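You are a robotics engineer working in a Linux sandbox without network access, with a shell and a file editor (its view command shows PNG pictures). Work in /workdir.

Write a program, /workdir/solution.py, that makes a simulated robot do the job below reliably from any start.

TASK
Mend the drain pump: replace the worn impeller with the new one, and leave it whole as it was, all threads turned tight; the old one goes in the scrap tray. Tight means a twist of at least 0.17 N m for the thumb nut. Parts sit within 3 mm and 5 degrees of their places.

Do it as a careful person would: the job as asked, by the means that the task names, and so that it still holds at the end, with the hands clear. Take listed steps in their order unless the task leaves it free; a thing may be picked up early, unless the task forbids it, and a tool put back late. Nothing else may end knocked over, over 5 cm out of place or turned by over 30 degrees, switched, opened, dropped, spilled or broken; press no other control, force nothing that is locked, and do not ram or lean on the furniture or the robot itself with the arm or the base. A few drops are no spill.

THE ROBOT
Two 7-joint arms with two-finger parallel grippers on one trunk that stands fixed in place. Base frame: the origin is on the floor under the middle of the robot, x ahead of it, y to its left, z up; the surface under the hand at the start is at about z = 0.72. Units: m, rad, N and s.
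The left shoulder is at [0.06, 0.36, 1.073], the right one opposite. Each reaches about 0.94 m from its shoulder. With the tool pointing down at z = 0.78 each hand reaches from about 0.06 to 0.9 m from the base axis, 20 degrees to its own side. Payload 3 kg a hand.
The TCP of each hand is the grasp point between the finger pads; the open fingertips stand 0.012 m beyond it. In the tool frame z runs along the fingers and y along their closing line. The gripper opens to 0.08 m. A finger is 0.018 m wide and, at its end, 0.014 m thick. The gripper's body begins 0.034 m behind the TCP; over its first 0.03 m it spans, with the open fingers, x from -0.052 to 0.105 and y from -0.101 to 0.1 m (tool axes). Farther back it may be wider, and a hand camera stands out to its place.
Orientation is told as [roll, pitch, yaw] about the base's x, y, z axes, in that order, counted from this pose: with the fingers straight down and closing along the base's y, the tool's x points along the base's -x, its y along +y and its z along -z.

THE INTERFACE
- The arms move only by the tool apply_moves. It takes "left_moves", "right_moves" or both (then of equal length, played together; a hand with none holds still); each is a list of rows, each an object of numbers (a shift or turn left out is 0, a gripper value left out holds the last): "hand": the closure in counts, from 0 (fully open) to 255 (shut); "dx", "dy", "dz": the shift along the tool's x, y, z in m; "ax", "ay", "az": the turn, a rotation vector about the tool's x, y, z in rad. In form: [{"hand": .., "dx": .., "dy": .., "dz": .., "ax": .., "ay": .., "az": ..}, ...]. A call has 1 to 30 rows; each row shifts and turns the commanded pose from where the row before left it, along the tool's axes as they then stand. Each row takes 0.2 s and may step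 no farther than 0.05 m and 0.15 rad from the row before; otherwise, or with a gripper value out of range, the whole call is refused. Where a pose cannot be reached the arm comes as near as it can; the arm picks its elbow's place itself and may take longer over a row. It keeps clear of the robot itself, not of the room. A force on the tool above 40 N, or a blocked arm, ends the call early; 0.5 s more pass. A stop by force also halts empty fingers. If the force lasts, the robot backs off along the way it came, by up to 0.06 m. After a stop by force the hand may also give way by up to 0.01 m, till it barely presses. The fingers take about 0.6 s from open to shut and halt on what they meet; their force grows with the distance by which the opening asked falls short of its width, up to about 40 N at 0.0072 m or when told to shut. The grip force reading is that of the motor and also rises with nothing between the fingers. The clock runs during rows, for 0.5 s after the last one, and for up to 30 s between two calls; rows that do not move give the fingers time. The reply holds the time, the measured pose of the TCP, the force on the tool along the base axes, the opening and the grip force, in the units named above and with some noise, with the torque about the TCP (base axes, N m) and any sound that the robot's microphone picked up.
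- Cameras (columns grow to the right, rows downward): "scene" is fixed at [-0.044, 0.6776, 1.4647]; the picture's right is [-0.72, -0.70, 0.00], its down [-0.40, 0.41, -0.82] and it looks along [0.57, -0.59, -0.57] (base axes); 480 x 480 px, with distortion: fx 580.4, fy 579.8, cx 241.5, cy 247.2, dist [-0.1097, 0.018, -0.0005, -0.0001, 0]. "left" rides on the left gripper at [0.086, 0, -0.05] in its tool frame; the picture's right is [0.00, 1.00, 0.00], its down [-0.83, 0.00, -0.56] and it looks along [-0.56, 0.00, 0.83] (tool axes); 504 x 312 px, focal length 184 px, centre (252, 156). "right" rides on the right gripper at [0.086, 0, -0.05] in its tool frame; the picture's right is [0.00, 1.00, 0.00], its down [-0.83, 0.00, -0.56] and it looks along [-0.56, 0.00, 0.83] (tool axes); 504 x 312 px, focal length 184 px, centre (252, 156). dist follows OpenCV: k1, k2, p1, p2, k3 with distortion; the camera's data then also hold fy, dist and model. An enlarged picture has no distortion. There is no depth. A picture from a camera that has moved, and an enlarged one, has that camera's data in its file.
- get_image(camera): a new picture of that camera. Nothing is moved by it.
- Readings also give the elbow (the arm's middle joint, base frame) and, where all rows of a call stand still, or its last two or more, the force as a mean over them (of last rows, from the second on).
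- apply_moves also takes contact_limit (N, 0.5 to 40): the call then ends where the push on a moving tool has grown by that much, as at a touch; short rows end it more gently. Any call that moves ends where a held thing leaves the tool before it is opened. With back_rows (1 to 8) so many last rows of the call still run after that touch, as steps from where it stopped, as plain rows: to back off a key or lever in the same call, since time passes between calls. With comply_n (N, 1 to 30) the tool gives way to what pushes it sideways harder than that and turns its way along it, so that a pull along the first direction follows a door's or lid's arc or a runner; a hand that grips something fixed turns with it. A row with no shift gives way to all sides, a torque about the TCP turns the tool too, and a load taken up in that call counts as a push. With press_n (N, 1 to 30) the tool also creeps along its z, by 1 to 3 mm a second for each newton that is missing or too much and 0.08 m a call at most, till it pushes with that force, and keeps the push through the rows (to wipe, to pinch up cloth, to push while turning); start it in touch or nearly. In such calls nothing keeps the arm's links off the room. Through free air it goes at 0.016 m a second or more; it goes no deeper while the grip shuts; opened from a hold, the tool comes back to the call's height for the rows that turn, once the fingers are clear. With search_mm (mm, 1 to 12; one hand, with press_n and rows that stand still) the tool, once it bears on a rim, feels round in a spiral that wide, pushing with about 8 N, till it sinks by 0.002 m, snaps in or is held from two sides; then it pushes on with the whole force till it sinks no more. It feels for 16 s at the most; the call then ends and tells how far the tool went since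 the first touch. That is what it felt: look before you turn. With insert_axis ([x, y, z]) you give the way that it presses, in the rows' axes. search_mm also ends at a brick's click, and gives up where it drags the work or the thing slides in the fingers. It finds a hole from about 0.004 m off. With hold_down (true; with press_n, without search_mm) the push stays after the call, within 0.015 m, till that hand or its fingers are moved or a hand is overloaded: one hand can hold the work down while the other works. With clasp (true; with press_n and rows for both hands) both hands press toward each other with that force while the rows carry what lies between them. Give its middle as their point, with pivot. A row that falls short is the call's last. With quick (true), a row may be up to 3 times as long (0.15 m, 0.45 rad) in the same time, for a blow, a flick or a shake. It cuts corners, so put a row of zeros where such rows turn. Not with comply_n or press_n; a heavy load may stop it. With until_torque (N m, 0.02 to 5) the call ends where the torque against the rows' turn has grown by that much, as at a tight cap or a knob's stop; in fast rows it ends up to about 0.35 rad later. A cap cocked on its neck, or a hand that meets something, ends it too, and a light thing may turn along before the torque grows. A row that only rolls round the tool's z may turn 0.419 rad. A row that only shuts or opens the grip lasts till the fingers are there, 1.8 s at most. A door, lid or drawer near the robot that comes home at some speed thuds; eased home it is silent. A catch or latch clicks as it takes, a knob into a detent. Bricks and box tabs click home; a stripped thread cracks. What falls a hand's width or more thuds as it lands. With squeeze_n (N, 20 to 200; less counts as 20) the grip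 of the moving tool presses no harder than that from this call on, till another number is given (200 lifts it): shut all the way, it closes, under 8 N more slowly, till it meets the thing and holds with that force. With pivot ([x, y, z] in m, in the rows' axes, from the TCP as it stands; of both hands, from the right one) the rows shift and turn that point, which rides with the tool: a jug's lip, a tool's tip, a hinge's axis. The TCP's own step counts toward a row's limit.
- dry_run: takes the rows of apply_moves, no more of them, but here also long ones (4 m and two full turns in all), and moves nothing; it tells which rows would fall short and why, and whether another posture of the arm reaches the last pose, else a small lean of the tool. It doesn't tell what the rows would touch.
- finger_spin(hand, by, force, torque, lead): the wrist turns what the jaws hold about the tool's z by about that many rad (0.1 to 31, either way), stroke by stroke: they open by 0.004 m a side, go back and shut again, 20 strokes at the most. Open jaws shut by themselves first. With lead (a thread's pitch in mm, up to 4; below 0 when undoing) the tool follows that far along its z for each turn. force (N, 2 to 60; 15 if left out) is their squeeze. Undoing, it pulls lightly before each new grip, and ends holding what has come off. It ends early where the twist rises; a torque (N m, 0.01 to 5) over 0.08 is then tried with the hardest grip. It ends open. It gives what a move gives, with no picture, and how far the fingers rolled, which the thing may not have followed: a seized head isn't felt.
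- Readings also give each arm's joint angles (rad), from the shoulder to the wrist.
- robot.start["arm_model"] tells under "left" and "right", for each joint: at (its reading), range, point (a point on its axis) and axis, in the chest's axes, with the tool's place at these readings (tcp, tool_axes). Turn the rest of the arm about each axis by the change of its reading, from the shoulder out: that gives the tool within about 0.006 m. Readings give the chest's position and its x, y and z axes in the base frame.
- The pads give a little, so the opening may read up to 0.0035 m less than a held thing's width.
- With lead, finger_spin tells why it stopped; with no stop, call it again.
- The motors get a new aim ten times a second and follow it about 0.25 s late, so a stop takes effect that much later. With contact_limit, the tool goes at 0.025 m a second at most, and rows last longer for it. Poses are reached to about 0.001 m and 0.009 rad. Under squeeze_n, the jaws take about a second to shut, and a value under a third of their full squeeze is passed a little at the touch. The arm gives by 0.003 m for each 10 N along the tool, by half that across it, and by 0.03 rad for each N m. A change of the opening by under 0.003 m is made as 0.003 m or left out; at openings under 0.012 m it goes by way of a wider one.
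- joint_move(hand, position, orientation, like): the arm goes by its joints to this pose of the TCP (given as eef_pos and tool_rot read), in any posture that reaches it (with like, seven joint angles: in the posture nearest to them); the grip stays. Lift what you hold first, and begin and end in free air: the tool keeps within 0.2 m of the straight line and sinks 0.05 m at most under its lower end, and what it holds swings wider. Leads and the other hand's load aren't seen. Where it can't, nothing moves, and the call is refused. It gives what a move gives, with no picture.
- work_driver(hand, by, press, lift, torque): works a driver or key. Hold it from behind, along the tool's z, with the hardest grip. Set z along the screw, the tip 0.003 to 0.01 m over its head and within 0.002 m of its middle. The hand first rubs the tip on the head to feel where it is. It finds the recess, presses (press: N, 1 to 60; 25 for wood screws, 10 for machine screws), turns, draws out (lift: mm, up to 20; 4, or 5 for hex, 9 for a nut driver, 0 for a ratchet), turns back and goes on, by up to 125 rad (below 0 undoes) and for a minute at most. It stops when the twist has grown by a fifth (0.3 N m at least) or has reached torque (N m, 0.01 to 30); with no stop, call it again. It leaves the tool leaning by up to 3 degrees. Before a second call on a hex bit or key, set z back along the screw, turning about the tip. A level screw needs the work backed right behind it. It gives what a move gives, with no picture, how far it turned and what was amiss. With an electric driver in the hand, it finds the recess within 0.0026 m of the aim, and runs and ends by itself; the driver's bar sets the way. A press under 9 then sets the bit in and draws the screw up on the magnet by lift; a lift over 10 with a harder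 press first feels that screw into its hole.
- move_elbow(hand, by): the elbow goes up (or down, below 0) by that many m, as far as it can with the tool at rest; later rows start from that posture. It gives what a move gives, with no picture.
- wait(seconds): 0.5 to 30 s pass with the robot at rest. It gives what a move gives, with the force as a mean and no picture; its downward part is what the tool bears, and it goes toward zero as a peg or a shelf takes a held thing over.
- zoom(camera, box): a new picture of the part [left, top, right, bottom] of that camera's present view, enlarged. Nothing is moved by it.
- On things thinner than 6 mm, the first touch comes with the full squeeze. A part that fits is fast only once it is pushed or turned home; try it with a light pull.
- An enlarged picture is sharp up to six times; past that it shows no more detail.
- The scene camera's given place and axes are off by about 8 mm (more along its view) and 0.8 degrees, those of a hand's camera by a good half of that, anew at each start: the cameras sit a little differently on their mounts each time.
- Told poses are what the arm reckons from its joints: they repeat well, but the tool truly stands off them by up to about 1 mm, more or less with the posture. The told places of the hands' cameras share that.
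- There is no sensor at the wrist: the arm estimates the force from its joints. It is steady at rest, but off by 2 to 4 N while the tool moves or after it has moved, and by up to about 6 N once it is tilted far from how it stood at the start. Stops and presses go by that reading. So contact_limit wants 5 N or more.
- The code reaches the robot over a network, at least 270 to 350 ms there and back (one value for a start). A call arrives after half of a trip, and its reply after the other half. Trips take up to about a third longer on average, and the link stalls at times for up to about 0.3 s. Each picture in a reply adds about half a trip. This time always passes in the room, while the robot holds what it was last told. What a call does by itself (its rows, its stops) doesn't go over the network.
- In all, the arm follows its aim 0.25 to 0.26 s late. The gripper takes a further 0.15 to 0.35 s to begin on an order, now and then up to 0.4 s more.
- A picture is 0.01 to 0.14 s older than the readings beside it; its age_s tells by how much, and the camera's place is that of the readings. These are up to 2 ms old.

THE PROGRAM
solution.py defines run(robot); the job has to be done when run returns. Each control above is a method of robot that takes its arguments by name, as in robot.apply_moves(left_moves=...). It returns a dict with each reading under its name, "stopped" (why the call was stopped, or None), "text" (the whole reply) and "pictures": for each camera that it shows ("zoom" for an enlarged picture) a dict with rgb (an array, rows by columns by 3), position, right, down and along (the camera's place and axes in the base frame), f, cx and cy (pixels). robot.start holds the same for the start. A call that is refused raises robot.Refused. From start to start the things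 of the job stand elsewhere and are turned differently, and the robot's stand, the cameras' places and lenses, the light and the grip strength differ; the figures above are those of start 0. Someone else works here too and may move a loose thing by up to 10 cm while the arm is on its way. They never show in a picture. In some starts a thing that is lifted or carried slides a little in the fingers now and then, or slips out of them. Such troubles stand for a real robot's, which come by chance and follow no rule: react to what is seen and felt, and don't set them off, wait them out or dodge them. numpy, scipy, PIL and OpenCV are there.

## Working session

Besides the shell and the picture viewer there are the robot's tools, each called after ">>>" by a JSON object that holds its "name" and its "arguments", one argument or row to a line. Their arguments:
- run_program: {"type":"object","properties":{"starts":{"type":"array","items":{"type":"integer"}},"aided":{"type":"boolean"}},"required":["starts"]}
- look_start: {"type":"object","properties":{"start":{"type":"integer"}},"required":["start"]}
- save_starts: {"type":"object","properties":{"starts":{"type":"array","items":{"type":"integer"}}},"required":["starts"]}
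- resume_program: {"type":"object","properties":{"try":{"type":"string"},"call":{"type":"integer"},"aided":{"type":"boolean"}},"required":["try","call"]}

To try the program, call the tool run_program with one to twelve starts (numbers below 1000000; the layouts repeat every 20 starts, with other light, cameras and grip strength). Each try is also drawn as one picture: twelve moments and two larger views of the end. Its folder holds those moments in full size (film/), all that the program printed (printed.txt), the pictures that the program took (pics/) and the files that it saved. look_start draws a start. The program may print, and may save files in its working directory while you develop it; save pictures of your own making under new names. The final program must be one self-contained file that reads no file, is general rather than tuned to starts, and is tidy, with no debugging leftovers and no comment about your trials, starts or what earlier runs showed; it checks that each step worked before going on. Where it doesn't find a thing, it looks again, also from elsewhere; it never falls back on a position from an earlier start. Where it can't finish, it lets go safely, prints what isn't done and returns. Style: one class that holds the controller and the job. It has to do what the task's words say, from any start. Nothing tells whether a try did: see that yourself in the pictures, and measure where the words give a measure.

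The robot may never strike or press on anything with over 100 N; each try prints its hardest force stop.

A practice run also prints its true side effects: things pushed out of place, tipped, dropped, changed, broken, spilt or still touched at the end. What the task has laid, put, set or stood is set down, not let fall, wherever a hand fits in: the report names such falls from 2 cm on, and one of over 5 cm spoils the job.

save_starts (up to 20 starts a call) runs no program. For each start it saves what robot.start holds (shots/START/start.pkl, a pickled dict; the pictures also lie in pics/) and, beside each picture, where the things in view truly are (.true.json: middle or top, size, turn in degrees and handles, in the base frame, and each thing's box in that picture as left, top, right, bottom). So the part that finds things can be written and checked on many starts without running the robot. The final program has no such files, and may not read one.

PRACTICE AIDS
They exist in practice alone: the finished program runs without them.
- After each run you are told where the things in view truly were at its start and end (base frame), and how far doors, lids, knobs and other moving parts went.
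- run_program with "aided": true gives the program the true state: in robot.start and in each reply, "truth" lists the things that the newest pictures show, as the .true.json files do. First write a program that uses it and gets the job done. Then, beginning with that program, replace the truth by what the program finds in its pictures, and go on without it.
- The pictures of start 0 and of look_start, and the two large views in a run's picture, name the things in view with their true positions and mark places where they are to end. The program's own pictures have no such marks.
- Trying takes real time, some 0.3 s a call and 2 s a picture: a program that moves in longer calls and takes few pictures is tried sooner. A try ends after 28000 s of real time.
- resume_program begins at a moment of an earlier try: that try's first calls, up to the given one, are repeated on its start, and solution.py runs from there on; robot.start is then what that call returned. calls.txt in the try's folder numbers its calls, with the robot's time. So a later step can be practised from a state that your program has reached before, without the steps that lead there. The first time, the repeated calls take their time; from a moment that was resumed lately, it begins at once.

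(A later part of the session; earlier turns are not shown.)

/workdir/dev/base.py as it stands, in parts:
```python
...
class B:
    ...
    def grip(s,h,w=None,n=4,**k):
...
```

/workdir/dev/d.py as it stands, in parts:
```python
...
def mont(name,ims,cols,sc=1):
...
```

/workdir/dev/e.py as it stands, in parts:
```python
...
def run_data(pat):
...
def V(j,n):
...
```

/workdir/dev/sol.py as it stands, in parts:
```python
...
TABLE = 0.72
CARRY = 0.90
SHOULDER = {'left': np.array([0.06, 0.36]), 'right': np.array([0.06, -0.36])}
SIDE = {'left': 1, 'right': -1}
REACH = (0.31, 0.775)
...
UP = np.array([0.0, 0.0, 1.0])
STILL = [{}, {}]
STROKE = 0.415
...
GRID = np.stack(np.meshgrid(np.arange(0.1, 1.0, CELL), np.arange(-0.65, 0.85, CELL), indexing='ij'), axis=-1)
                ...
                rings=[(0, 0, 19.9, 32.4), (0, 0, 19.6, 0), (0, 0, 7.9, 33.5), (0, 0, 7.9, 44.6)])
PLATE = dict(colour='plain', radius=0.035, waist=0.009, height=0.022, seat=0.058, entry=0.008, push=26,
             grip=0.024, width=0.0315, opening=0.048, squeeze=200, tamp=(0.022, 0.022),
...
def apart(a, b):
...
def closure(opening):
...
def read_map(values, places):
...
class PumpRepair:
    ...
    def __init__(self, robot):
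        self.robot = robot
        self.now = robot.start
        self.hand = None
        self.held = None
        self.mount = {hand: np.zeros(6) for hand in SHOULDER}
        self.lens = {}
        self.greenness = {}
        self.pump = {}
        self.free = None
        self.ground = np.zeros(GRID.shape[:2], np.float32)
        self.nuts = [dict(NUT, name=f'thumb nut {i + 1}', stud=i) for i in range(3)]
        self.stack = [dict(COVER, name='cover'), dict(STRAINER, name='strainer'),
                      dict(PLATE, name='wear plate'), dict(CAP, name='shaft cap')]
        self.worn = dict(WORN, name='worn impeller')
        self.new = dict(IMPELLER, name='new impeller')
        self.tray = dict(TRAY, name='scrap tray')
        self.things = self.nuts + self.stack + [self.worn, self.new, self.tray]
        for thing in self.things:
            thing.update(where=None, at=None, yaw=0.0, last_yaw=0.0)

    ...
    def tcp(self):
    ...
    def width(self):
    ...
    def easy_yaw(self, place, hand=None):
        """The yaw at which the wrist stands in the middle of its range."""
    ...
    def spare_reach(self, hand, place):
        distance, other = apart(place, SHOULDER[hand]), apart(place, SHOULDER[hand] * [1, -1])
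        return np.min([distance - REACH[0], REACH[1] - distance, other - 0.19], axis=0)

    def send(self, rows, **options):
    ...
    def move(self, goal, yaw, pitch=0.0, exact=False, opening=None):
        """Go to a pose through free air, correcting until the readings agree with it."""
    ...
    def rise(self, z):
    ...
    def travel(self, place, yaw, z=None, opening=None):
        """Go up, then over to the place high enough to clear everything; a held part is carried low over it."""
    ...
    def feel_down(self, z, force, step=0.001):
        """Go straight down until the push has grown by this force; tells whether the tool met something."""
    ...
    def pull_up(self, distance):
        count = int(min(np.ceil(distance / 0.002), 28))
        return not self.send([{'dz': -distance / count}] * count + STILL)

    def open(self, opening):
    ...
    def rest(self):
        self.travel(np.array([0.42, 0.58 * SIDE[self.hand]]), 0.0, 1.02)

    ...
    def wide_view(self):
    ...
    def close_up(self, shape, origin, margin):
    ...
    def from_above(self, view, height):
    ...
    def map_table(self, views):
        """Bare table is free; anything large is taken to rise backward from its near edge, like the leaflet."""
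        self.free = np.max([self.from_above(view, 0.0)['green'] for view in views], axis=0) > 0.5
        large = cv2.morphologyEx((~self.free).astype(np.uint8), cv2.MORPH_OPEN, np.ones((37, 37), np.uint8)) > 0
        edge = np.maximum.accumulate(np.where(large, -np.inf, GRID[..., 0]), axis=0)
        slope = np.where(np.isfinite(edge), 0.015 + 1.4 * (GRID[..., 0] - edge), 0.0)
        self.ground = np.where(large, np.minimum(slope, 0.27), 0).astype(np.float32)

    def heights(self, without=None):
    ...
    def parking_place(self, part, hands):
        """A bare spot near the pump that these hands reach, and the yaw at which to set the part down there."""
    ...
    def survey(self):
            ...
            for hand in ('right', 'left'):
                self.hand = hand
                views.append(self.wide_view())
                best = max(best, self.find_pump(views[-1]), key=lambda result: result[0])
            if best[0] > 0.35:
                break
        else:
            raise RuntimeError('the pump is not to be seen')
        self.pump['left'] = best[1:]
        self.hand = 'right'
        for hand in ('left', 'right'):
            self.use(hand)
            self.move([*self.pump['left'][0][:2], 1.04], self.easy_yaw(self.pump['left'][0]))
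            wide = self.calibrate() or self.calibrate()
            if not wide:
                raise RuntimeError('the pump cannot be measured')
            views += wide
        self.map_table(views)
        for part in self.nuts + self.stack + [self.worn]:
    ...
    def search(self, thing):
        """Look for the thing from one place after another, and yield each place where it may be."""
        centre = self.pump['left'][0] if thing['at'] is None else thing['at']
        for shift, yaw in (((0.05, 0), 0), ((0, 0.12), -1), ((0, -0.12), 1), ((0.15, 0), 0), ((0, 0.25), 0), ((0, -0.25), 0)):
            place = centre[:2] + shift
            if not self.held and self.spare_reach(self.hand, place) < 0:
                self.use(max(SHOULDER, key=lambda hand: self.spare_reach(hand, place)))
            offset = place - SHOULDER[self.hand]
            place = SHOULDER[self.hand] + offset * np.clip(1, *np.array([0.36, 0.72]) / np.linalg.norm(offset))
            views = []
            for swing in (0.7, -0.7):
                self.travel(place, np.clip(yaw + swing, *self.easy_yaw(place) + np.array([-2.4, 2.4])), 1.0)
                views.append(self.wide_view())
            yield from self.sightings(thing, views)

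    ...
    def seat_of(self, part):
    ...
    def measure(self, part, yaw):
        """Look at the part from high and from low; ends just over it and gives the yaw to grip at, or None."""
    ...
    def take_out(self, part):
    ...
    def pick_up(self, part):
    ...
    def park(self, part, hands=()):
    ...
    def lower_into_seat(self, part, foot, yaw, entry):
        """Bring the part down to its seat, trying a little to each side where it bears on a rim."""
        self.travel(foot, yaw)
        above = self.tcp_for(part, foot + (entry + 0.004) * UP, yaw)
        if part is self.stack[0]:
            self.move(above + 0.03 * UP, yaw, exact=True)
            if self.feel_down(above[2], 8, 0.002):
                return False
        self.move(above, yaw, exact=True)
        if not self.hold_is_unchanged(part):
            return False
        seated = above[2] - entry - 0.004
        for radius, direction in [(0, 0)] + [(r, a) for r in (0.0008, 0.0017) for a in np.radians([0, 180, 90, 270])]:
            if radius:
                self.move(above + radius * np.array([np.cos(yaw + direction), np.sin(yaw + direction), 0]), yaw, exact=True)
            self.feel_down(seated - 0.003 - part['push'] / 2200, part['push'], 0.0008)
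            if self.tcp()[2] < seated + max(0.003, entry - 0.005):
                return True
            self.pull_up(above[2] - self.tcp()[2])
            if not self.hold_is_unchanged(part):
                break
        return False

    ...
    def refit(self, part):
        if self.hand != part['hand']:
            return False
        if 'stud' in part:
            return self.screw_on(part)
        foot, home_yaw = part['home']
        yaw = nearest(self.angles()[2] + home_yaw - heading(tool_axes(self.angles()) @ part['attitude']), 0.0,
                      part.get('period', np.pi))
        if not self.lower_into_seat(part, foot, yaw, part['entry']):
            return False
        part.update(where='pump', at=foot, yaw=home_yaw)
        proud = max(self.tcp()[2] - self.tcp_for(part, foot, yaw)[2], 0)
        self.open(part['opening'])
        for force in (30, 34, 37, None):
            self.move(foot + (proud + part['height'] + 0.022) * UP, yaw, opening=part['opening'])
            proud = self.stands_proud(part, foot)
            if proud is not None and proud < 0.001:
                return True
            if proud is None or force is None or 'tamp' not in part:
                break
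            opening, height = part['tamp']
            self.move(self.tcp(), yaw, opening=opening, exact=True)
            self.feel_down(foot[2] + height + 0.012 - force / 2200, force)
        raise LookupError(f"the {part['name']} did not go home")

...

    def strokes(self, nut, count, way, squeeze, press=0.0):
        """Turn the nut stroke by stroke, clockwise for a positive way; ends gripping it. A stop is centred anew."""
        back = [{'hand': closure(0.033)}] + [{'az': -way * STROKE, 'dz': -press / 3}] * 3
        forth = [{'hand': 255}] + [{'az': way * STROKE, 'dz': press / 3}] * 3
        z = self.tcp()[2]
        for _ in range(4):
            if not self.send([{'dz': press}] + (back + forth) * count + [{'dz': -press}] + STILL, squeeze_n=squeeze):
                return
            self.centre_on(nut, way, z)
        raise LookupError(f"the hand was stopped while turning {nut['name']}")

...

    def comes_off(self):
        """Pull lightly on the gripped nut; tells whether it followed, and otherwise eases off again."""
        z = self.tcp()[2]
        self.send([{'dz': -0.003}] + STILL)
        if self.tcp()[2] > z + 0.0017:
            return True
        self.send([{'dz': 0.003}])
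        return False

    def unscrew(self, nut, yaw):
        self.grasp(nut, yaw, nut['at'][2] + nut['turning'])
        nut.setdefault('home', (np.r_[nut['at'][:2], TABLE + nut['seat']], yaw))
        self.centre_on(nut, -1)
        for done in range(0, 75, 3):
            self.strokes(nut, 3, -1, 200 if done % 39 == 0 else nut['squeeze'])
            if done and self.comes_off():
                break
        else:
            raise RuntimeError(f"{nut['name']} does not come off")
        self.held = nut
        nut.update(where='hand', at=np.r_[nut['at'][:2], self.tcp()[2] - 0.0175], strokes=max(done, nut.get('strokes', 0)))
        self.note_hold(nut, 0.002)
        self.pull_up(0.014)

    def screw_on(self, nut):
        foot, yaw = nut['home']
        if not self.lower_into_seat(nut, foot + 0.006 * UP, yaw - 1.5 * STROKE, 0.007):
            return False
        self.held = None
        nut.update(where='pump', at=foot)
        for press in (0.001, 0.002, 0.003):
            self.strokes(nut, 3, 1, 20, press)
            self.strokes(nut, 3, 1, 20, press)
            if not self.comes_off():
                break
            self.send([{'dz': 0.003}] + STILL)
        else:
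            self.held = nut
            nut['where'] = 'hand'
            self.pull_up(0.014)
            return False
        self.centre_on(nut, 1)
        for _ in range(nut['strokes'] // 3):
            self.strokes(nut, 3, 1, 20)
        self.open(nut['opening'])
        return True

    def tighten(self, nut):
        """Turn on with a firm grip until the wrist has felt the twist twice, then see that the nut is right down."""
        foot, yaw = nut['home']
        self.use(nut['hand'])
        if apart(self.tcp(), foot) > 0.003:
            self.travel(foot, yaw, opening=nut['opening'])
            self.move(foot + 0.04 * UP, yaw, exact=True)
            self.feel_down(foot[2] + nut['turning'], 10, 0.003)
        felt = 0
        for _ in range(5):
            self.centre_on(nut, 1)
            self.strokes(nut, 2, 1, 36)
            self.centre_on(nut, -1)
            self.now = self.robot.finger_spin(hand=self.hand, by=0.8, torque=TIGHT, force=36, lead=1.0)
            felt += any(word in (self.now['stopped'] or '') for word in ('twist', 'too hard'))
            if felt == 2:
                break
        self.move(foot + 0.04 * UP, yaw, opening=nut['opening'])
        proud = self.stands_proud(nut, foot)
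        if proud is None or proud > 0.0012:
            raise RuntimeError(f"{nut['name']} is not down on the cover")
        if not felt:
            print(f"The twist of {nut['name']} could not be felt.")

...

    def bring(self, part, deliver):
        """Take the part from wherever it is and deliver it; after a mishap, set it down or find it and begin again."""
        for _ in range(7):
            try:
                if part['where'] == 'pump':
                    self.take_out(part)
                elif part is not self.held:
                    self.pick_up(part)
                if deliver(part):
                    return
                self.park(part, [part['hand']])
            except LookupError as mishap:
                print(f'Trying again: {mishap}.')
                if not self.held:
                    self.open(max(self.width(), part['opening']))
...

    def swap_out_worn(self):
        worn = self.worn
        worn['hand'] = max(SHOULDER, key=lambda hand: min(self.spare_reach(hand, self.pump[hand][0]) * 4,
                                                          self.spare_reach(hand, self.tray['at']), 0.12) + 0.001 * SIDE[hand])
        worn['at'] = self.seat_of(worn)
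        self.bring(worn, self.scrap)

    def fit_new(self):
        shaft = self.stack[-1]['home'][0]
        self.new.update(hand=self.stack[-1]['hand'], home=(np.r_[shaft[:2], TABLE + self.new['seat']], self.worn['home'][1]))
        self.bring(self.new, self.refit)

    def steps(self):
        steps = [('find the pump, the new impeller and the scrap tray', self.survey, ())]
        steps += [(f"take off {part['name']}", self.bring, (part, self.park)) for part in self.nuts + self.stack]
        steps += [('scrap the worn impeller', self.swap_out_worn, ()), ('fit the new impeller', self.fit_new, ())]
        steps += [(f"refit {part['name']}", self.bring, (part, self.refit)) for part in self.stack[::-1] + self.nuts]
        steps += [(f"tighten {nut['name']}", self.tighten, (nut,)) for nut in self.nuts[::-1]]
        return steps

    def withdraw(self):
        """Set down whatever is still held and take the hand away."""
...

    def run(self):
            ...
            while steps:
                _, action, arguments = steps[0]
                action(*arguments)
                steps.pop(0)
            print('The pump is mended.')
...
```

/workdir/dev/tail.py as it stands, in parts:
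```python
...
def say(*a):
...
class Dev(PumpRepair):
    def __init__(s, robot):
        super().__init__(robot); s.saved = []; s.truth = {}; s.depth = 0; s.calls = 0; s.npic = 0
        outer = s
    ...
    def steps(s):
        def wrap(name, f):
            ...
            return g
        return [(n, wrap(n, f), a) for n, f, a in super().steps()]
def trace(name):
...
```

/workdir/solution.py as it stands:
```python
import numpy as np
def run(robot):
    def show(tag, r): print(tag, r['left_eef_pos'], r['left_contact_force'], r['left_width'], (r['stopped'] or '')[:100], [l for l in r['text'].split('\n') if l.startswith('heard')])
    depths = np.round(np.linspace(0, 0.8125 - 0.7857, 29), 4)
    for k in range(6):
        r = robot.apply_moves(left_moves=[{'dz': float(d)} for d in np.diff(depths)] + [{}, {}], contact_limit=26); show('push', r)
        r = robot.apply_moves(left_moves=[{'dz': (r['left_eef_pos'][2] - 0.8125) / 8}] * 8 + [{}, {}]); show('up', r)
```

```bash
cd /workdir; for step in "fit the new impeller" "refit shaft cap" "refit wear plate" "refit strainer" "refit cover"; do echo "#### $step"; for f in runs/02[57]*/log.txt; do python3 - "$f" "$step" <<'EOF'
import sys,re
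t=open(sys.argv[1]).read(); k='== '+sys.argv[2]
if k in t:
    seg=t[t.index(k)+3:]; seg=seg[:seg.find('\n==')] if '\n==' in seg else seg
    seg=seg[seg.find('hold_is_unchanged'):]
    out=[]
    for l in seg.split('\n'):
        m=re.search(r'stopped in row (\d+).*(limit at \d+|changed)',l)
        if m: out.append('r'+m[1]+(' '+m[2][9:]+'N' if 'limit' in m[2] else ''))
        if 'heard' in l: out.append(re.search(r'heard: (\w+)',l)[1])
        m=re.search(r'hold_is_unchanged.*-> (\w+) tcp \[(.*?)\]',l)
        if m: out.append(m[1][0]+'['+m[2]+']')
        m=re.search(r'feel_down.*tcp \[(.*?)\]',l)
        if m: out.append('>['+m[1]+']')
        m=re.search(r'stands_proud .*\] -> (\S+)',l)
        if m and 'fit ' not in l: out.append('P'+m[1])
    print(sys.argv[1][5:-8],' '.join(out)[:200])
EOF
done; done
```

```text
#### fit the new impeller
025_start0 T[389.3, 130.4, 841.7] r26 >[390.6, 129.6, 797.3] P0.0
025_start1 T[390.5, 79.5, 842.0] r26 >[391.2, 79.8, 796.8] P-0.0001
025_start10 T[389.2, 129.5, 841.5] r27 >[389.6, 129.3, 796.4] P-0.0002
025_start11 T[440.4, 230.3, 842.5] r27 >[441.0, 229.8, 796.8] P-0.0001
025_start14 T[440.1, 79.9, 842.0] r27 >[440.2, 79.8, 798.0] P-0.0002
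025_start3 T[441.4, 130.2, 841.0] r29 >[442.0, 129.9, 794.8] P-0.0004
025_start4 T[441.5, 79.8, 841.6] r27 >[441.4, 80.3, 797.1] P-0.0001
025_start5 T[390.6, 130.2, 840.3] r12 >[392.1, 130.6, 829.4] F[390.8, 130.0, 841.0] >[508.5, 189.8, 767.8] r18 >[508.7, 189.8, 753.7] >[509.7, 190.1, 754.1] T[390.8, 130.7, 840.5] r15 >[391.8, 130.8, 820.3] F[39
025_start6 T[439.3, 180.2, 840.5] r26 >[440.5, 180.3, 797.1] P0.0002
025_start8 T[390.9, 180.0, 841.3] r12 >[392.6, 179.1, 828.6] T[391.0, 179.8, 841.5] r14 >[393.1, 179.1, 825.9] T[392.3, 179.6, 842.4] r28 >[391.3, 179.6, 794.4] P-0.0007
025_start9 T[439.6, 30.2, 841.1] r28 >[439.7, 30.0, 797.3] P-0.0002
027_start0 T[389.8, 130.2, 841.3] r15 >[392.1, 129.3, 825.4] P0.0327 r28 >[390.2, 130.9, 789.1] P0.0001
027_start103 T[440.3, 129.9, 841.4] r28 >[441.2, 129.9, 796.0] P0.0
027_start107 T[590.4, 130.3, 842.0] r27 >[590.0, 129.6, 797.9] P-0.0005
027_start112 T[541.0, 79.0, 841.7] r14 >[542.5, 78.5, 827.4] P0.0305 r28 >[539.0, 79.7, 789.6] P-0.0
027_start113 T[390.4, 30.0, 841.1] r26 >[390.4, 29.8, 797.4] P-0.0006
027_start16 T[440.5, 79.6, 842.1] r26 >[440.4, 80.0, 797.9] P-0.0003
027_start17 T[439.4, 130.9, 841.6] r14 >[441.1, 129.8, 825.0] P0.0286 r27 40N >[438.7, 131.0, 789.0] P0.0004
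027_start18 T[390.5, 130.7, 839.7] r26 >[390.4, 130.7, 797.0] P-0.0002
027_start19 T[491.0, 180.9, 842.1] r13 >[492.4, 180.6, 829.2] P0.0324 r28 >[488.4, 180.1, 789.0] P-0.0009
027_start2 T[390.6, 230.3, 841.4] r25 >[390.8, 230.1, 796.8] P-0.0001
027_start5 T[391.0, 130.7, 842.8] r29 50N >[391.9, 130.2, 794.5] P-0.0003
#### refit shaft cap
025_start0 T[389.5, 129.8, 822.7] r22 snap >[389.7, 129.9, 808.8] P-0.0
025_start1 T[390.0, 79.7, 822.7] r21 snap >[390.3, 80.0, 809.1] P-0.0002
025_start10 T[390.1, 129.2, 821.8] r22 snap >[390.1, 129.4, 808.9] P0.0
025_start11 T[438.9, 230.4, 822.9] r23 snap >[440.0, 230.0, 808.9] P-0.0005
025_start14 T[439.0, 80.2, 822.7] r26 snap >[439.5, 79.7, 810.0] P-0.0003
025_start3 T[440.6, 130.3, 823.5] r25 snap >[441.1, 129.7, 809.6] P-0.0001
025_start4 T[441.9, 80.0, 823.4] r23 snap >[441.8, 80.8, 809.7] P-0.0001
025_start6 T[440.3, 180.4, 822.6] r23 snap >[441.1, 180.2, 809.1] P0.0001
025_start8 T[389.8, 179.8, 823.3] r22 snap >[389.9, 179.8, 809.3] P-0.0003
025_start9 T[440.3, 30.1, 822.7] r25 snap >[440.6, 30.0, 809.3] P-0.0001
027_start0 T[390.3, 130.1, 822.6] r22 snap >[390.7, 130.0, 809.2] P-0.0003
027_start103 T[440.2, 130.2, 822.9] r22 snap >[440.3, 129.8, 809.8] P0.0005
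027_start107 T[591.1, 128.9, 823.7] r25 snap >[591.4, 129.9, 809.8] P-0.0003
027_start112 T[539.6, 78.7, 823.2] r26 snap >[540.6, 79.1, 809.7] P-0.0001
027_start113 T[391.4, 30.9, 821.9] r25 snap >[390.8, 29.9, 809.2] P-0.0001
027_start16 T[440.4, 80.4, 823.4] r24 snap >[440.3, 80.1, 809.4] P-0.0002
027_start17 T[439.2, 130.7, 822.4] r25 snap >[439.4, 130.3, 808.9] P0.0003
027_start18 T[389.1, 130.6, 823.4] r23 snap >[390.1, 131.0, 809.4] P0.0
027_start19 T[490.4, 180.6, 823.3] r25 snap >[490.7, 180.3, 809.5] P-0.0008
027_start2 T[390.3, 230.1, 823.6] r22 snap >[390.9, 229.9, 809.3] P-0.0002
027_start5 T[389.5, 130.3, 823.4] r24 snap >[390.0, 130.2, 809.1] P0.0003
#### refit wear plate
025_start0 
025_start1 T[390.7, 79.9, 814.2] r25 >[389.9, 80.6, 800.4] P-0.0003
025_start10 T[390.7, 129.4, 813.2] r24 >[390.9, 129.4, 800.3] P0.0003
025_start11 T[440.2, 230.1, 814.2] r25 >[440.7, 230.2, 799.5] P-0.0002
025_start14 T[439.5, 80.1, 814.4] r27 >[439.0, 80.2, 799.8] P-0.0005
025_start3 T[441.4, 130.0, 813.3] r24 >[441.3, 130.3, 800.5] P0.0002
025_start4 T[440.4, 81.4, 813.6] r25 >[440.5, 81.5, 800.4] P0.0
025_start6 T[440.5, 180.4, 814.1] r24 >[440.8, 180.0, 800.2] P0.0
025_start8 T[390.1, 179.3, 814.0] r24 >[391.0, 178.9, 800.4] P0.0001
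025_start9 T[440.2, 30.3, 813.1] r27 >[440.1, 30.9, 800.2] P0.0001
027_start0 T[390.0, 129.8, 813.5] r25 40N >[390.4, 129.8, 800.2] P0.0008
027_start103 T[440.9, 129.3, 814.4] r26 >[441.4, 129.0, 800.5] P0.0004
027_start107 T[590.1, 130.5, 814.3] r26 >[589.9, 130.7, 801.9] P-0.0006
027_start112 T[540.3, 79.1, 814.0] r28 >[540.2, 78.9, 800.9] P-0.0006
027_start113 T[390.8, 30.3, 814.5] r26 >[390.2, 30.0, 800.4] P-0.0003
027_start16 T[440.9, 80.8, 813.9] r24 >[442.0, 80.6, 801.4] P0.0005
027_start17 T[440.2, 130.8, 813.9] r25 40N >[440.8, 130.3, 799.8] P0.0001
027_start18 T[390.3, 130.1, 812.5] r19 88N >[391.0, 130.3, 800.7] P0.0011 r20 >[390.0, 130.7, 812.9] P0.001 r21 >[389.6, 130.1, 812.9] P0.0009
027_start19 T[490.5, 180.5, 813.4] r26 >[490.8, 180.9, 800.1] P-0.0002
027_start2 T[390.8, 229.0, 813.1] r22 >[391.1, 229.0, 800.3] P0.0003
027_start5 T[390.0, 130.7, 814.5] r26 >[389.5, 130.3, 800.5] P-0.0002
#### refit strainer
025_start1 T[390.2, 79.5, 851.8] r24 >[390.3, 79.1, 834.0] P0.0003
025_start10 T[389.8, 130.3, 851.2] r25 >[390.0, 129.6, 832.7] P0.0004
025_start11 T[439.6, 230.9, 852.6] r25 >[439.8, 230.1, 833.7] P-0.0002
025_start14 T[439.9, 80.1, 850.3] r24 >[439.7, 79.4, 833.3] P0.0002
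025_start3 T[440.8, 129.8, 851.1] r24 >[440.3, 129.0, 833.3] P-0.0007
025_start4 T[440.4, 80.7, 851.2] r24 >[440.8, 80.8, 833.9] P0.0001
025_start6 T[441.0, 179.9, 850.9] r25 >[440.8, 179.3, 832.7] P-0.0006
025_start8 T[390.5, 179.3, 851.8] r25 >[389.7, 178.8, 833.6] P-0.0005
025_start9 T[440.5, 30.0, 851.4] r25 >[440.8, 30.3, 833.5] P0.0004
027_start0 T[388.7, 129.6, 851.9] r22 >[389.1, 128.8, 833.9] P-0.0001
027_start103 T[441.7, 129.7, 851.1] r27 >[441.6, 129.4, 833.9] P0.0005
027_start107 T[590.3, 130.6, 852.0] r25 >[590.5, 130.6, 832.9] P-0.0001
027_start112 T[540.6, 79.7, 851.1] r23 >[540.8, 79.5, 833.9] P0.0
027_start113 T[391.0, 30.6, 851.1] r26 >[391.7, 30.0, 833.0] P0.0002
027_start16 T[440.5, 80.0, 852.6] r24 >[440.2, 79.8, 833.7] P-0.0005
027_start17 T[440.2, 131.1, 851.7] r25 >[440.5, 130.7, 833.3] P-0.0
027_start18 T[390.0, 131.0, 851.8] r22 >[390.4, 130.5, 833.2] P-0.0002
027_start19 T[490.1, 180.2, 851.4] r11 >[490.3, 179.6, 846.4] T[490.5, 179.2, 851.8] r25 >[491.2, 179.6, 833.3] P0.0008
027_start2 T[390.4, 229.9, 851.0] r24 >[390.7, 229.3, 833.5] P0.0003
027_start5 T[390.7, 131.3, 851.4] r24 >[391.3, 130.9, 833.1] P0.0003
#### refit cover
025_start1 T[390.1, 79.5, 849.9] r24 >[390.5, 79.3, 828.2] P0.0006
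025_start10 T[389.4, 129.3, 849.9] r24 >[389.4, 129.3, 828.8] P0.0
025_start11 T[440.0, 229.5, 851.5] r25 >[440.3, 229.9, 829.0] P0.0001
025_start14 T[440.1, 79.1, 850.3] r25 >[440.5, 79.2, 829.0] P0.0003
025_start3 T[441.5, 129.2, 850.4] r24 >[441.6, 129.4, 828.8] P0.0002
025_start4 T[440.5, 81.4, 849.6] r26 >[440.4, 80.9, 828.6] P0.0003
025_start6 T[440.0, 179.8, 850.1] r25 >[439.9, 179.8, 828.4] P-0.0001
025_start8 T[391.4, 179.6, 850.5] r24 >[391.1, 179.8, 828.4] P-0.0
025_start9 T[440.5, 30.1, 850.2] r27 >[440.3, 29.6, 828.6] P-0.0001
027_start0 T[389.7, 130.4, 849.8] r24 >[389.9, 130.3, 828.9] P0.0001
027_start103 T[440.2, 129.2, 849.6] r25 >[440.7, 129.0, 828.4] P0.0006
027_start107 T[590.8, 130.3, 850.2] r25 >[591.4, 129.9, 828.5] P0.0005
027_start112 T[541.0, 79.4, 851.0] r25 >[540.9, 79.0, 828.7] P-0.0003
027_start113 T[389.1, 30.2, 850.0] r24 >[389.4, 30.2, 828.8] P0.0003
027_start16 T[440.8, 80.0, 849.5] r26 >[440.9, 80.3, 828.0] P0.0001
027_start17 T[439.5, 129.2, 849.9] r25 >[439.6, 129.7, 828.8] P0.0003
027_start18 T[390.1, 130.4, 849.8] r25 >[390.3, 130.1, 828.0] P0.0005
027_start19 T[490.2, 180.2, 850.4] r26 >[491.2, 179.9, 828.5] P0.0005
027_start2 T[390.0, 228.6, 849.1] r23 >[389.7, 229.4, 827.9] P0.0001
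027_start5 T[390.7, 130.7, 850.5] r23 >[391.6, 130.4, 828.5] P0.0005
```

```bash
cd /workdir; for d in runs/027_start5 runs/027_start112; do echo $d; grep -n -B3 -A1 "left the tool" $d/log.txt | cut -c1-230; done; python3 - <<'EOF'
import glob,re,collections,numpy as np
q=collections.defaultdict(list)
for f in glob.glob('runs/02[57]*/log.txt'):
    step=None
    for l in open(f):
        if l.startswith('=='): step=re.sub(r' \d.*| t .*','',l[3:]).strip()
        m=re.search(r'fit measure.* q (\S+)',l)
        if m: q[step].append(float(m[1]))
for k,v in q.items(): print(k,np.round(np.sort(v)[:8],2),np.median(v),len(v))
EOF
```

```text
runs/027_start5
56-      fit note_hold pic 30 #203 [359.6, 78.5, 800.7] d [-0.02, -0.11, -0.29] yaw -0.1 lean 0.0 q 0.89 [([0.36, 0.078, 0.81], 103.0, 0)]
57-      fit look_at_hold pic 30 #203 [359.6, 78.3, 801.0] d [0.01, -0.15, 0.24] yaw -0.1 lean 1.1 q 0.95 [([0.36, 0.078, 0.81], 103.0, 0)]
58-    note_hold right ['thumb nut 3', 0.002] -> None tcp [359.6, 78.7, 818.5] yaw 95.5 F [-0.5, 1.0, -0.4] w 0.024 g 32.1 off [0.23, 0.03, 17.79]
59:      ! #204 apply_moves stopped in row 8 (right hand): the held thing left the tool; the commanded pose is now the measured one [0.3598, 0.0788, 0.832] [-0.4, 1.2, -0.1] 0.0
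60-        truth [([0.52, 0.25, 0.729], -98.0, 0), ([0.267, 0.01, 0.729], 132.0, 0), ([0.36, 0.078, 0.807], 105.0, 0)]
runs/027_start112
227-      fit note_hold pic 75 #448 [496.4, -98.4, 719.8] d [-0.1, -0.1, 0.06] yaw -0.1 lean 0.0 q 0.88 [([0.511, -0.098, 0.755], -90.0, 0)]
228-      fit look_at_hold pic 75 #448 [496.4, -98.5, 719.9] d [0.0, -0.05, 0.12] yaw -0.1 lean 0.3 q 0.87 [([0.511, -0.098, 0.755], -90.0, 0)]
229-    note_hold left ['cover', 0.0003] -> None tcp [496.9, -98.5, 761.4] yaw 0.0 F [0.7, 0.4, -1.0] w 0.0502 g 37.9 off [0.7, -0.1, 41.61]
230:      ! #449 apply_moves stopped in row 4 (left hand): the held thing left the tool; the commanded pose is now the measured one [0.4966, -0.0987, 0.8049] [0.1, 1.4, 0.1] 0.0297
231-        truth [([0.511, -0.098, 0.755], -90.0, 0)]
--
269-      fit note_hold pic 87 #546 [400.0, 142.4, 719.8] d [-0.07, 0.02, -0.0] yaw 24.3 lean 0.0 q 0.92 [([0.4, 0.143, 0.729], 128.0, 0)]
270-      fit look_at_hold pic 87 #546 [400.1, 142.4, 719.9] d [0.07, 0.04, 0.12] yaw 24.3 lean 0.9 q 0.94 [([0.4, 0.143, 0.729], 128.0, 0)]
271-    note_hold left ['thumb nut 2', 0.0003] -> None tcp [400.2, 142.3, 739.3] yaw 0.2 F [-1.3, 1.5, -2.2] w 0.0241 g 29.3 off [0.15, 0.03, 19.51]
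272:      ! #547 apply_moves stopped in row 5 (left hand): the held thing left the tool; the commanded pose is now the measured one [0.4001, 0.1423, 0.7845] [0.3, 1.9, -1.9] 0.0149
273-        truth [([0.399, 0.143, 0.729], 135.0, 0), ([0.639, -0.075, 0.729], 14.0, 0)]
take off thumb nut [0.74 0.75 0.75 0.78 0.79 0.79 0.79 0.8 ] 0.88 140
take off cover [0.49 0.6  0.63 0.64 0.66 0.67 0.67 0.68] 0.745 66
take off strainer [0.57 0.7  0.76 0.76 0.78 0.79 0.8  0.8 ] 0.87 46
take off wear plate [0.62 0.64 0.64 0.67 0.72 0.73 0.75 0.77] 0.835 44
take off shaft cap [0.57 0.91 0.91 0.92 0.93 0.93 0.94 0.94] 0.97 44
scrap the worn impeller [0.47 0.55 0.57 0.62 0.65 0.66 0.67 0.67] 0.84 72
fit the new impeller [0.01 0.03 0.03 0.04 0.65 0.65 0.66 0.7 ] 0.91 92
refit shaft cap [0.05 0.76 0.9  0.95 0.95 0.96 0.96 0.96] 0.98 44
refit wear plate [0.03 0.16 0.16 0.17 0.17 0.18 0.27 0.29] 0.87 51
refit strainer [0.02 0.05 0.09 0.81 0.83 0.87 0.87 0.87] 0.92 46
refit cover [0.24 0.25 0.65 0.67 0.71 0.72 0.76 0.76] 0.82 68
refit thumb nut [0.19 0.41 0.43 0.43 0.43 0.45 0.46 0.52] 0.87 137
```

```bash
cd /workdir; cp dev/sol.py dev/sol_v4.py; python3 - <<'EOF'
p='dev/sol.py'; s=open(p).read()
def rep(a,b,n=1):
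    global s
    assert s.count(a)==n,(a,s.count(a)); s=s.replace(a,b)
def between(a,b,new):
    global s
    i=s.index(a); s=s[:i]+new+s[s.index(b,i):]
# the table's left end
rep("        self.free = None\n","        self.free = None\n        self.leftmost = 0.45\n")
rep("return np.min([distance - REACH[0], REACH[1] - distance, other - 0.19], axis=0)",
    "return np.min([distance - REACH[0], REACH[1] - distance, other - 0.19, self.leftmost - place[..., 1]], axis=0)")
rep("self.travel(np.array([0.42, 0.58 * SIDE[self.hand]]), 0.0, 1.02)","self.travel(np.array([0.42, min(0.58 * SIDE[self.hand], self.leftmost)]), 0.0, 1.02)")
rep('''        """Bare table is free; anything large is taken to rise backward from its near edge, like the leaflet."""
        self.free = np.max([self.from_above(view, 0.0)['green'] for view in views], axis=0) > 0.5
''','''        """Bare table is free; anything large is taken to rise backward from its near edge, like the leaflet.

        The hands stay short of the table's left end, where a wall stands.
        """
        self.free = np.max([self.from_above(view, 0.0)['green'] for view in views], axis=0) > 0.5
        self.leftmost = max(GRID[0, self.free.sum(0) > 20, 1].max(initial=0) - 0.1, 0.45)
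''')
rep("        self.pump['left'] = best[1:]\n","        self.pump['left'] = best[1:]\n        self.map_table(views)\n")
rep("            place = centre[:2] + shift\n","            place = np.minimum(centre[:2] + shift, [np.inf, self.leftmost - 0.04])\n")
# pushes
rep("seat=0.058, entry=0.008, push=26,","seat=0.058, entry=0.008, push=10,")
rep('''            self.feel_down(seated - 0.003 - part['push'] / 2200, part['push'], 0.0008)
            if self.tcp()[2] < seated + max(0.003, entry - 0.005):
                return True
''','''            self.feel_down(seated - 0.008, min(part['push'], 12), 0.0008)
            if part['push'] > 12 and self.tcp()[2] < seated + 0.006:
                self.feel_down(seated - 0.003 - part['push'] / 2200, part['push'], 0.0008)
            if self.tcp()[2] < seated + max(0.003, entry - 0.005):
                return True
''')
rep("if proud is not None and proud < 0.001:","if proud is not None and proud < 0.0014:")
rep("count = int(min(np.ceil(distance / 0.002), 28))","count = int(np.clip(np.ceil(distance / 0.002), 1, 28))")
# strokes
between("    def strokes(self, nut","    def comes_off",'''    def strokes(self, count, way, squeeze, press=0.0):
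        """Turn the nut stroke by stroke, clockwise for a positive way; ends gripping it."""
        back = [{'hand': closure(0.033)}] + [{'az': -way * STROKE, 'dz': -press / 3}] * 3
        forth = [{'hand': 255}] + [{'az': way * STROKE, 'dz': press / 3}] * 3
        if self.send([{'dz': press}] + (back + forth) * count + [{'dz': -press}] + STILL, squeeze_n=squeeze):
            raise LookupError('the hand was stopped while turning a nut')

    def centre_on(self, nut, way):
        foot, yaw = nut['home']
        self.open(0.033)
        self.move(foot + nut['turning'] * UP, yaw - 1.5 * way * STROKE, exact=True)

''')
rep("self.strokes(nut, ","self.strokes(",5)
rep("            if done and self.comes_off():\n","            nut['strokes'] = nut.get('strokes', 0) + 3\n            if self.comes_off():\n")
rep(", strokes=max(done, nut.get('strokes', 0)))",")")
rep("for _ in range(nut['strokes'] // 3):","for _ in range(3, min(nut['strokes'], 45), 3):")
rep('''raise RuntimeError(f"{nut['name']} is not down on the cover")''','''raise LookupError(f"{nut['name']} is not down on the cover")''')
rep("        if apart(self.tcp(), foot) > 0.003:\n            self.travel(foot, yaw, opening","        if np.linalg.norm(self.tcp() - foot - nut['turning'] * UP) > 0.003:\n            self.travel(foot, yaw, opening")
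between("    def bring(self, part","    def swap_out_worn",'''    def persist(self, action, *arguments):
        """Do a step; after a mishap, clear the hand and begin the step again."""
        for _ in range(8):
            try:
                return action(*arguments)
            except LookupError as mishap:
                print(f'Trying again: {mishap}.')
                if not self.held:
                    self.open(min(max(self.width() + 0.012, 0.033), 0.08))
                    self.rise(CARRY)
        raise RuntimeError('a step failed again and again')

    def bring(self, part, deliver):
        """Take the part from wherever it is and deliver it; if that fails, set it down for a fresh grip."""
        if part['where'] == 'pump':
            self.take_out(part)
        elif part is not self.held:
            self.pick_up(part)
        if not deliver(part):
            self.park(part, [part['hand']])
            raise LookupError(f"the {part['name']} has to be gripped anew")

''')
between("    def swap_out_worn","    def fit_new",'''    def swap_out_worn(self):
        def comfort(hand):
            at_pump, at_tray = self.spare_reach(hand, self.pump[hand][0]), self.spare_reach(hand, self.tray['at'])
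            return min(4 * at_pump, at_tray, 0.12) + 0.001 * SIDE[hand]

        if 'home' not in self.worn:
            self.worn['hand'] = max(SHOULDER, key=comfort)
            self.worn['at'] = self.seat_of(self.worn)
        self.bring(self.worn, self.scrap)

''')
rep('''                _, action, arguments = steps[0]
                action(*arguments)
''','''                self.persist(*steps[0][1:])
''')
between("    def steps(self):","    def withdraw",'''    def steps(self):
        steps = [('find the pump, the new impeller and the scrap tray', self.survey)]
        steps += [(f"take off {part['name']}", self.bring, part, self.park) for part in self.nuts + self.stack]
        steps += [('scrap the worn impeller', self.swap_out_worn), ('fit the new impeller', self.fit_new)]
        steps += [(f"refit {part['name']}", self.bring, part, self.refit) for part in self.stack[::-1] + self.nuts]
        steps += [(f"tighten {nut['name']}", self.tighten, nut) for nut in self.nuts[::-1]]
        return steps

''')
open(p,'w').write(s)
p='dev/tail.py'; s=open(p).read()
rep("return [(n, wrap(n, f), a) for n, f, a in super().steps()]","return [(n, wrap(n, f), *a) for n, f, *a in super().steps()]")
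open(p,'w').write(s)
EOF
cd dev; cat > t5.py <<'EOF'
from e import *
J={}
for pat in ('027_*',): J.update(run_data(pat))
ims=[]
for k,j in J.items():
    views=[V(j,n) for n in (1,2)]
    m=j.mount; j.mount={h:np.zeros(6) for h in m}; j.map_table(views); print(k,j.pump['left'][0][:2].round(2),round(j.leftmost,3), j.ground[apart(GRID,j.pump['left'][0])<0.1].max())
    ims.append(np.dstack([j.ground/0.27*255,j.free*150,j.free*0]).astype(np.uint8)[::-1,::-1])
mont('maps',ims,4)
EOF
python3 t5.py
```

```text
027_start0 [0.39 0.13] 0.638 0.0
027_start103 [0.44 0.13] 0.622 0.0
027_start107 [0.59 0.13] 0.622 0.0
027_start112 [0.54 0.08] 0.574 0.0
027_start113 [0.39 0.03] 0.538 0.0
027_start15 [ 0.54 -0.02] 0.47 0.0
027_start16 [0.44 0.08] 0.578 0.0
027_start17 [0.44 0.13] 0.63 0.0
027_start18 [0.39 0.13] 0.638 0.0
027_start19 [0.49 0.18] 0.678 0.0
027_start2 [0.39 0.23] 0.73 0.0
027_start5 [0.39 0.13] 0.618 0.0
```

View /workdir/view/maps.png

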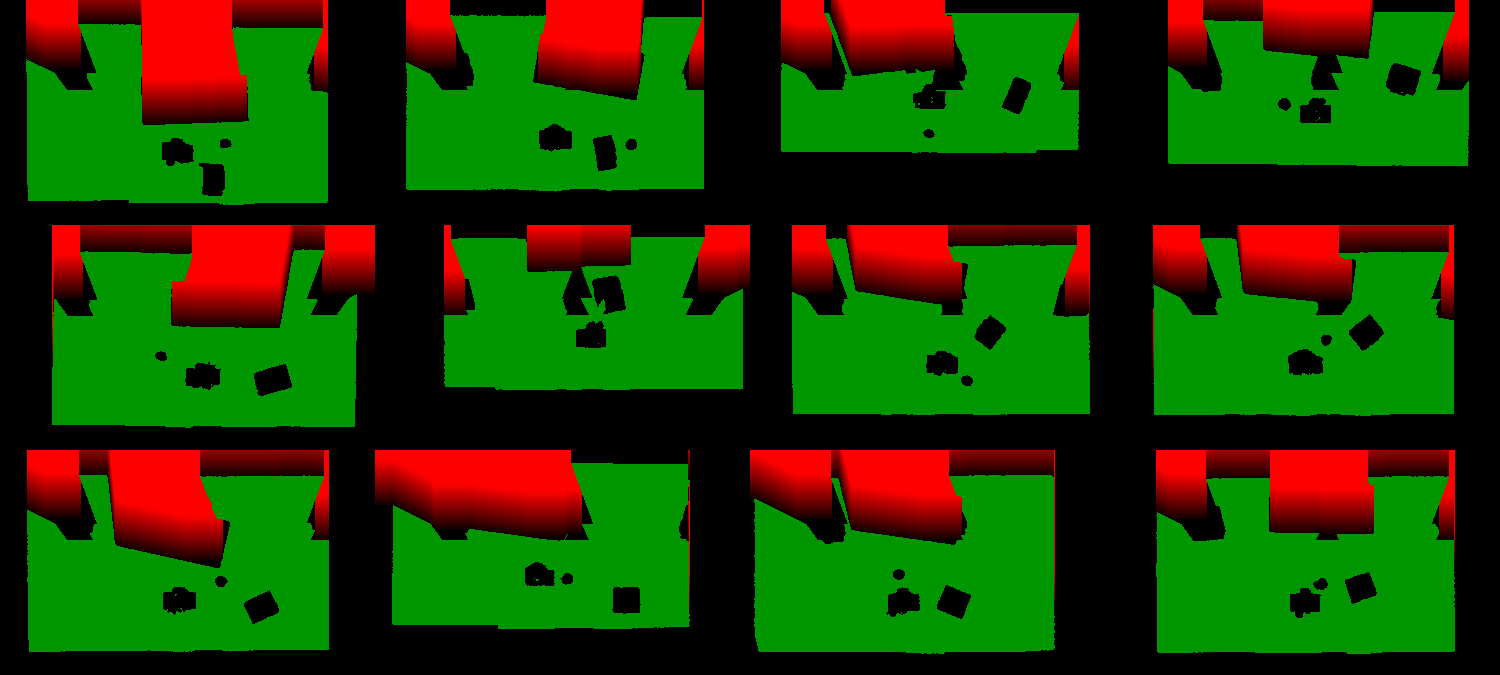

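```bash
cd /workdir; cat > dev/x2.py <<'EOF'

class Exp(Dev):
    def drop_test(s, part):
        if part is s.worn: part['at'] = s.seat_of(part)
        s.take_out(part)
        big = dict(part, radius=part['radius'] + 0.02)
        r0 = part['radius']; part['radius'] += 0.02
        place, yaw = s.parking_place(part, {s.hand}); part['radius'] = r0
        s.travel(place, yaw)
        pitch = s.rng.uniform(0.55, 0.95); z = TABLE + part['grip'] + s.rng.uniform(0.02, 0.05)
        s.move([*place[:2], 0.86], yaw); s.move([*place[:2], 0.86], yaw, pitch=pitch); s.move([*place[:2], z], yaw, pitch=pitch)
        s.open(0.08); s.robot.wait(seconds=3); s.move([*place[:2], 0.9], yaw, pitch=pitch); s.move([*place[:2], 0.92], yaw); here = s.tcp()
        key = part['name'].split()[1] if ' ' in part['name'] else part['name']; key = 'worn' if part is s.worn else key; T = None; first = s.npic + 1
        def get():
            c = [t for t in s.truth if key in t['name'] and 'centre' in t and not any(apart(t['centre'], o['at']) < 0.012 for o in s.nuts if o is not part and 'stud' in part)]
            return min(c, key=lambda t: apart(t['centre'], here)) if c else None
        easy = s.easy_yaw(here)
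        for z, sw in ((1.0, 0.8), (1.0, -1.3)):
            s.move([*here[:2], z], easy + sw * SIDE[s.hand]); s.wide_view(); T = get() or T
        if T:
            c = np.array(T['centre']); part['at'] = np.r_[c[:2], TABLE]
            if s.spare_reach(s.hand, c) > 0 and read_map(s.ground, c[None])[0] < 0.02:
                for z, sw in ((0.88, -2.0), (0.88, 0.0), (0.88, 2.0)):
                    s.travel(c, s.easy_yaw(c) + sw * SIDE[s.hand], z); s.close_up(dict(radius=max(part['radius'], part['height'] / 2), height=part['height']), part['at'], 0.015)
                    T = get() or T
        s.saved[first - 1]['drop'] = dict(name=part['name'], truth=T, pics=list(range(first, s.npic + 1)), here=here)
        say('  D', part['name'], 'pitch %.0f' % np.degrees(pitch), T and ('from drop %.0f' % (1000 * apart(T['centre'], here)), {k: v for k, v in T.items() if k not in ('name', 'box')}))
        part['where'] = 'table' if T else 'gone'
    def dump(s):
        pickle.dump({k: v for k, v in s.__dict__.items() if k not in ('robot', 'saved', 'now', 'truth')}, open('state.pkl', 'wb')); say('STATE', s.calls)
    def steps(s):
        s.rng = np.random.default_rng(int(s.now['pictures']['left']['rgb'].sum()))
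        s.worn['hand'] = 'left'
        return [('survey', s.survey)] + [('d', s.drop_test, p) for p in s.nuts + s.stack + [s.worn]] + [('dump', s.dump)]
Dev = Exp
EOF
sed -i 's/super().__init__(robot); s.saved/PumpRepair.__init__(s, robot); s.saved/' dev/tail.py; cat dev/sol.py dev/tail.py dev/x2.py > solution.py
```

```text
(no output)
```

>>> {"name": "run_program", "arguments": {
  "starts": [15,16,19,112],
  "aided": true
}}

```text
start 15: the program ran to its end; ended at 1379 s after 503 calls; force stops 0; side effects: none; picture: runs/030_start15/film.png
truly, at the start (base frame, m): new impeller middle [0.67, 0.057, 0.735], turned -104.0 degrees; yellow strainer middle [0.54, -0.02, 0.809], turned -90.0 degrees; grey pump cover middle [0.555, -0.02, 0.822], turned -90.0 degrees; thumb nut middle [0.6, -0.02, 0.801], turned -90.0 degrees; thumb nut middle [0.51, 0.032, 0.801], turned -90.0 degrees; thumb nut middle [0.51, -0.072, 0.801], turned -90.0 degrees; scrap tray top [0.69, -0.1, 0.724], turned 12.0 degrees; scrap tray middle [0.69, -0.1, 0.735], turned 12.0 degrees
truly, at the end (base frame, m): new impeller middle [0.67, 0.057, 0.735], turned -104.0 degrees; wear plate middle [0.626, 0.226, 0.731], turned -90.0 degrees; yellow strainer middle [0.459, -0.182, 0.74], turned -90.0 degrees; grey pump cover middle [0.511, 0.207, 0.755], turned -79.0 degrees; red shaft cap middle [0.397, 0.13, 0.727], turned -90.0 degrees; thumb nut middle [0.399, 0.013, 0.733], turned 70.0 degrees; thumb nut middle [0.41, -0.113, 0.731], turned 61.0 degrees; thumb nut middle [0.449, 0.078, 0.729], turned -114.0 degrees; worn impeller middle [0.538, 0.334, 0.735], turned -92.0 degrees; scrap tray top [0.69, -0.1, 0.724], turned 12.0 degrees
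Trying again: the strainer slipped out of the fingers.
The pump is mended.

start 16: the program ran to its end; ended at 1103 s after 367 calls; force stops 0; side effects: none; picture: runs/030_start16/film.png
truly, at the start (base frame, m): new impeller middle [0.376, -0.019, 0.735], turned 13.0 degrees; grey pump cover middle [0.455, 0.08, 0.822], turned -90.0 degrees; thumb nut middle [0.5, 0.08, 0.801], turned -90.0 degrees; thumb nut middle [0.41, 0.132, 0.801], turned -90.0 degrees; thumb nut middle [0.41, 0.028, 0.801], turned -90.0 degrees; scrap tray top [0.56, -0.105, 0.724], turned 141.0 degrees; pump leaflet middle [0.791, 0.198, 0.853], turned -99.0 degrees; scrap tray middle [0.56, -0.105, 0.735], turned 141.0 degrees
truly, at the end (base frame, m): 
The pump is mended.

start 19: the program ran to its end; ended at 931 s after 312 calls; force stops 0; side effects: none; picture: runs/030_start19/film.png
truly, at the start (base frame, m): new impeller middle [0.487, 0.067, 0.735], turned -153.0 degrees; yellow strainer middle [0.49, 0.18, 0.809], turned -90.0 degrees; grey pump cover middle [0.505, 0.18, 0.822], turned -90.0 degrees; thumb nut middle [0.55, 0.18, 0.801], turned -90.0 degrees; thumb nut middle [0.46, 0.232, 0.801], turned -90.0 degrees; thumb nut middle [0.46, 0.128, 0.801], turned -90.0 degrees; scrap tray top [0.401, -0.153, 0.724], turned -89.0 degrees; scrap tray middle [0.401, -0.153, 0.735], turned -89.0 degrees; pump leaflet middle [0.753, 0.292, 0.853], turned -97.0 degrees
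truly, at the end (base frame, m): new impeller middle [0.487, 0.067, 0.735], turned -153.0 degrees; wear plate middle [0.49, 0.18, 0.789], turned -90.0 degrees; yellow strainer middle [0.49, 0.18, 0.809], turned -90.0 degrees; grey pump cover middle [0.502, 0.373, 0.755], turned -88.0 degrees; thumb nut middle [0.62, 0.36, 0.729], turned -64.0 degrees; thumb nut middle [0.35, 0.067, 0.731], turned 132.0 degrees; thumb nut middle [0.652, -0.015, 0.729], turned 163.0 degrees; scrap tray top [0.401, -0.153, 0.724], turned -89.0 degrees; scrap tray middle [0.401, -0.153, 0.735], turned -89.0 degrees; pump leaflet middle [0.753, 0.292, 0.853], turned -97.0 degrees
Trying again: the left hand was stopped on its way.
Trying again: the cover is not to be seen in the pump.
Trying again: the cover is not to be seen in the pump.
Trying again: the cover is not to be seen in the pump.
Trying again: the cover is not to be seen in the pump.
Trying again: the cover is not to be seen in the pump.
Trying again: the cover is not to be seen in the pump.
Trying again: the cover is not to be seen in the pump.
Stopped: a step failed again and again. Not done: d; d; d; d; d; dump.
The hand could not be cleared: the left hand cannot reach [ 0.58  -0.11   0.885].

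start 112: the program ran to its end; ended at 379 s after 135 calls; force stops 0; side effects: none; picture: runs/030_start112/film.png
truly, at the start (base frame, m): new impeller middle [0.58, 0.208, 0.735], turned 166.0 degrees; yellow strainer middle [0.54, 0.08, 0.809], turned -90.0 degrees; grey pump cover middle [0.555, 0.08, 0.822], turned -90.0 degrees; thumb nut middle [0.6, 0.08, 0.801], turned -90.0 degrees; thumb nut middle [0.51, 0.132, 0.801], turned -90.0 degrees; thumb nut middle [0.51, 0.028, 0.801], turned -90.0 degrees; scrap tray top [0.667, -0.25, 0.724], turned -108.0 degrees; scrap tray middle [0.667, -0.25, 0.735], turned -108.0 degrees
truly, at the end (base frame, m): new impeller middle [0.58, 0.208, 0.735], turned 166.0 degrees; wear plate middle [0.54, 0.08, 0.789], turned -90.0 degrees; yellow strainer middle [0.54, 0.08, 0.809], turned -90.0 degrees; grey pump cover middle [0.555, 0.08, 0.822], turned -90.0 degrees; thumb nut middle [0.42, 0.002, 0.729], turned -110.0 degrees; thumb nut middle [0.51, 0.132, 0.801], turned -90.0 degrees; thumb nut middle [0.51, 0.028, 0.801], turned -90.0 degrees; scrap tray top [0.667, -0.25, 0.724], turned -108.0 degrees
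Trying again: the left hand was stopped on its way.
Trying again: the thumb nut 1 is not to be seen in the pump.
Trying again: the thumb nut 1 is not to be seen in the pump.
Trying again: the thumb nut 1 is not to be seen in the pump.
Trying again: the thumb nut 1 is not to be seen in the pump.
Trying again: the thumb nut 1 is not to be seen in the pump.
Trying again: the thumb nut 1 is not to be seen in the pump.
Trying again: the thumb nut 1 is not to be seen in the pump.
Stopped: a step failed again and again. Not done: d; d; d; d; d; d; d; d; dump.
```

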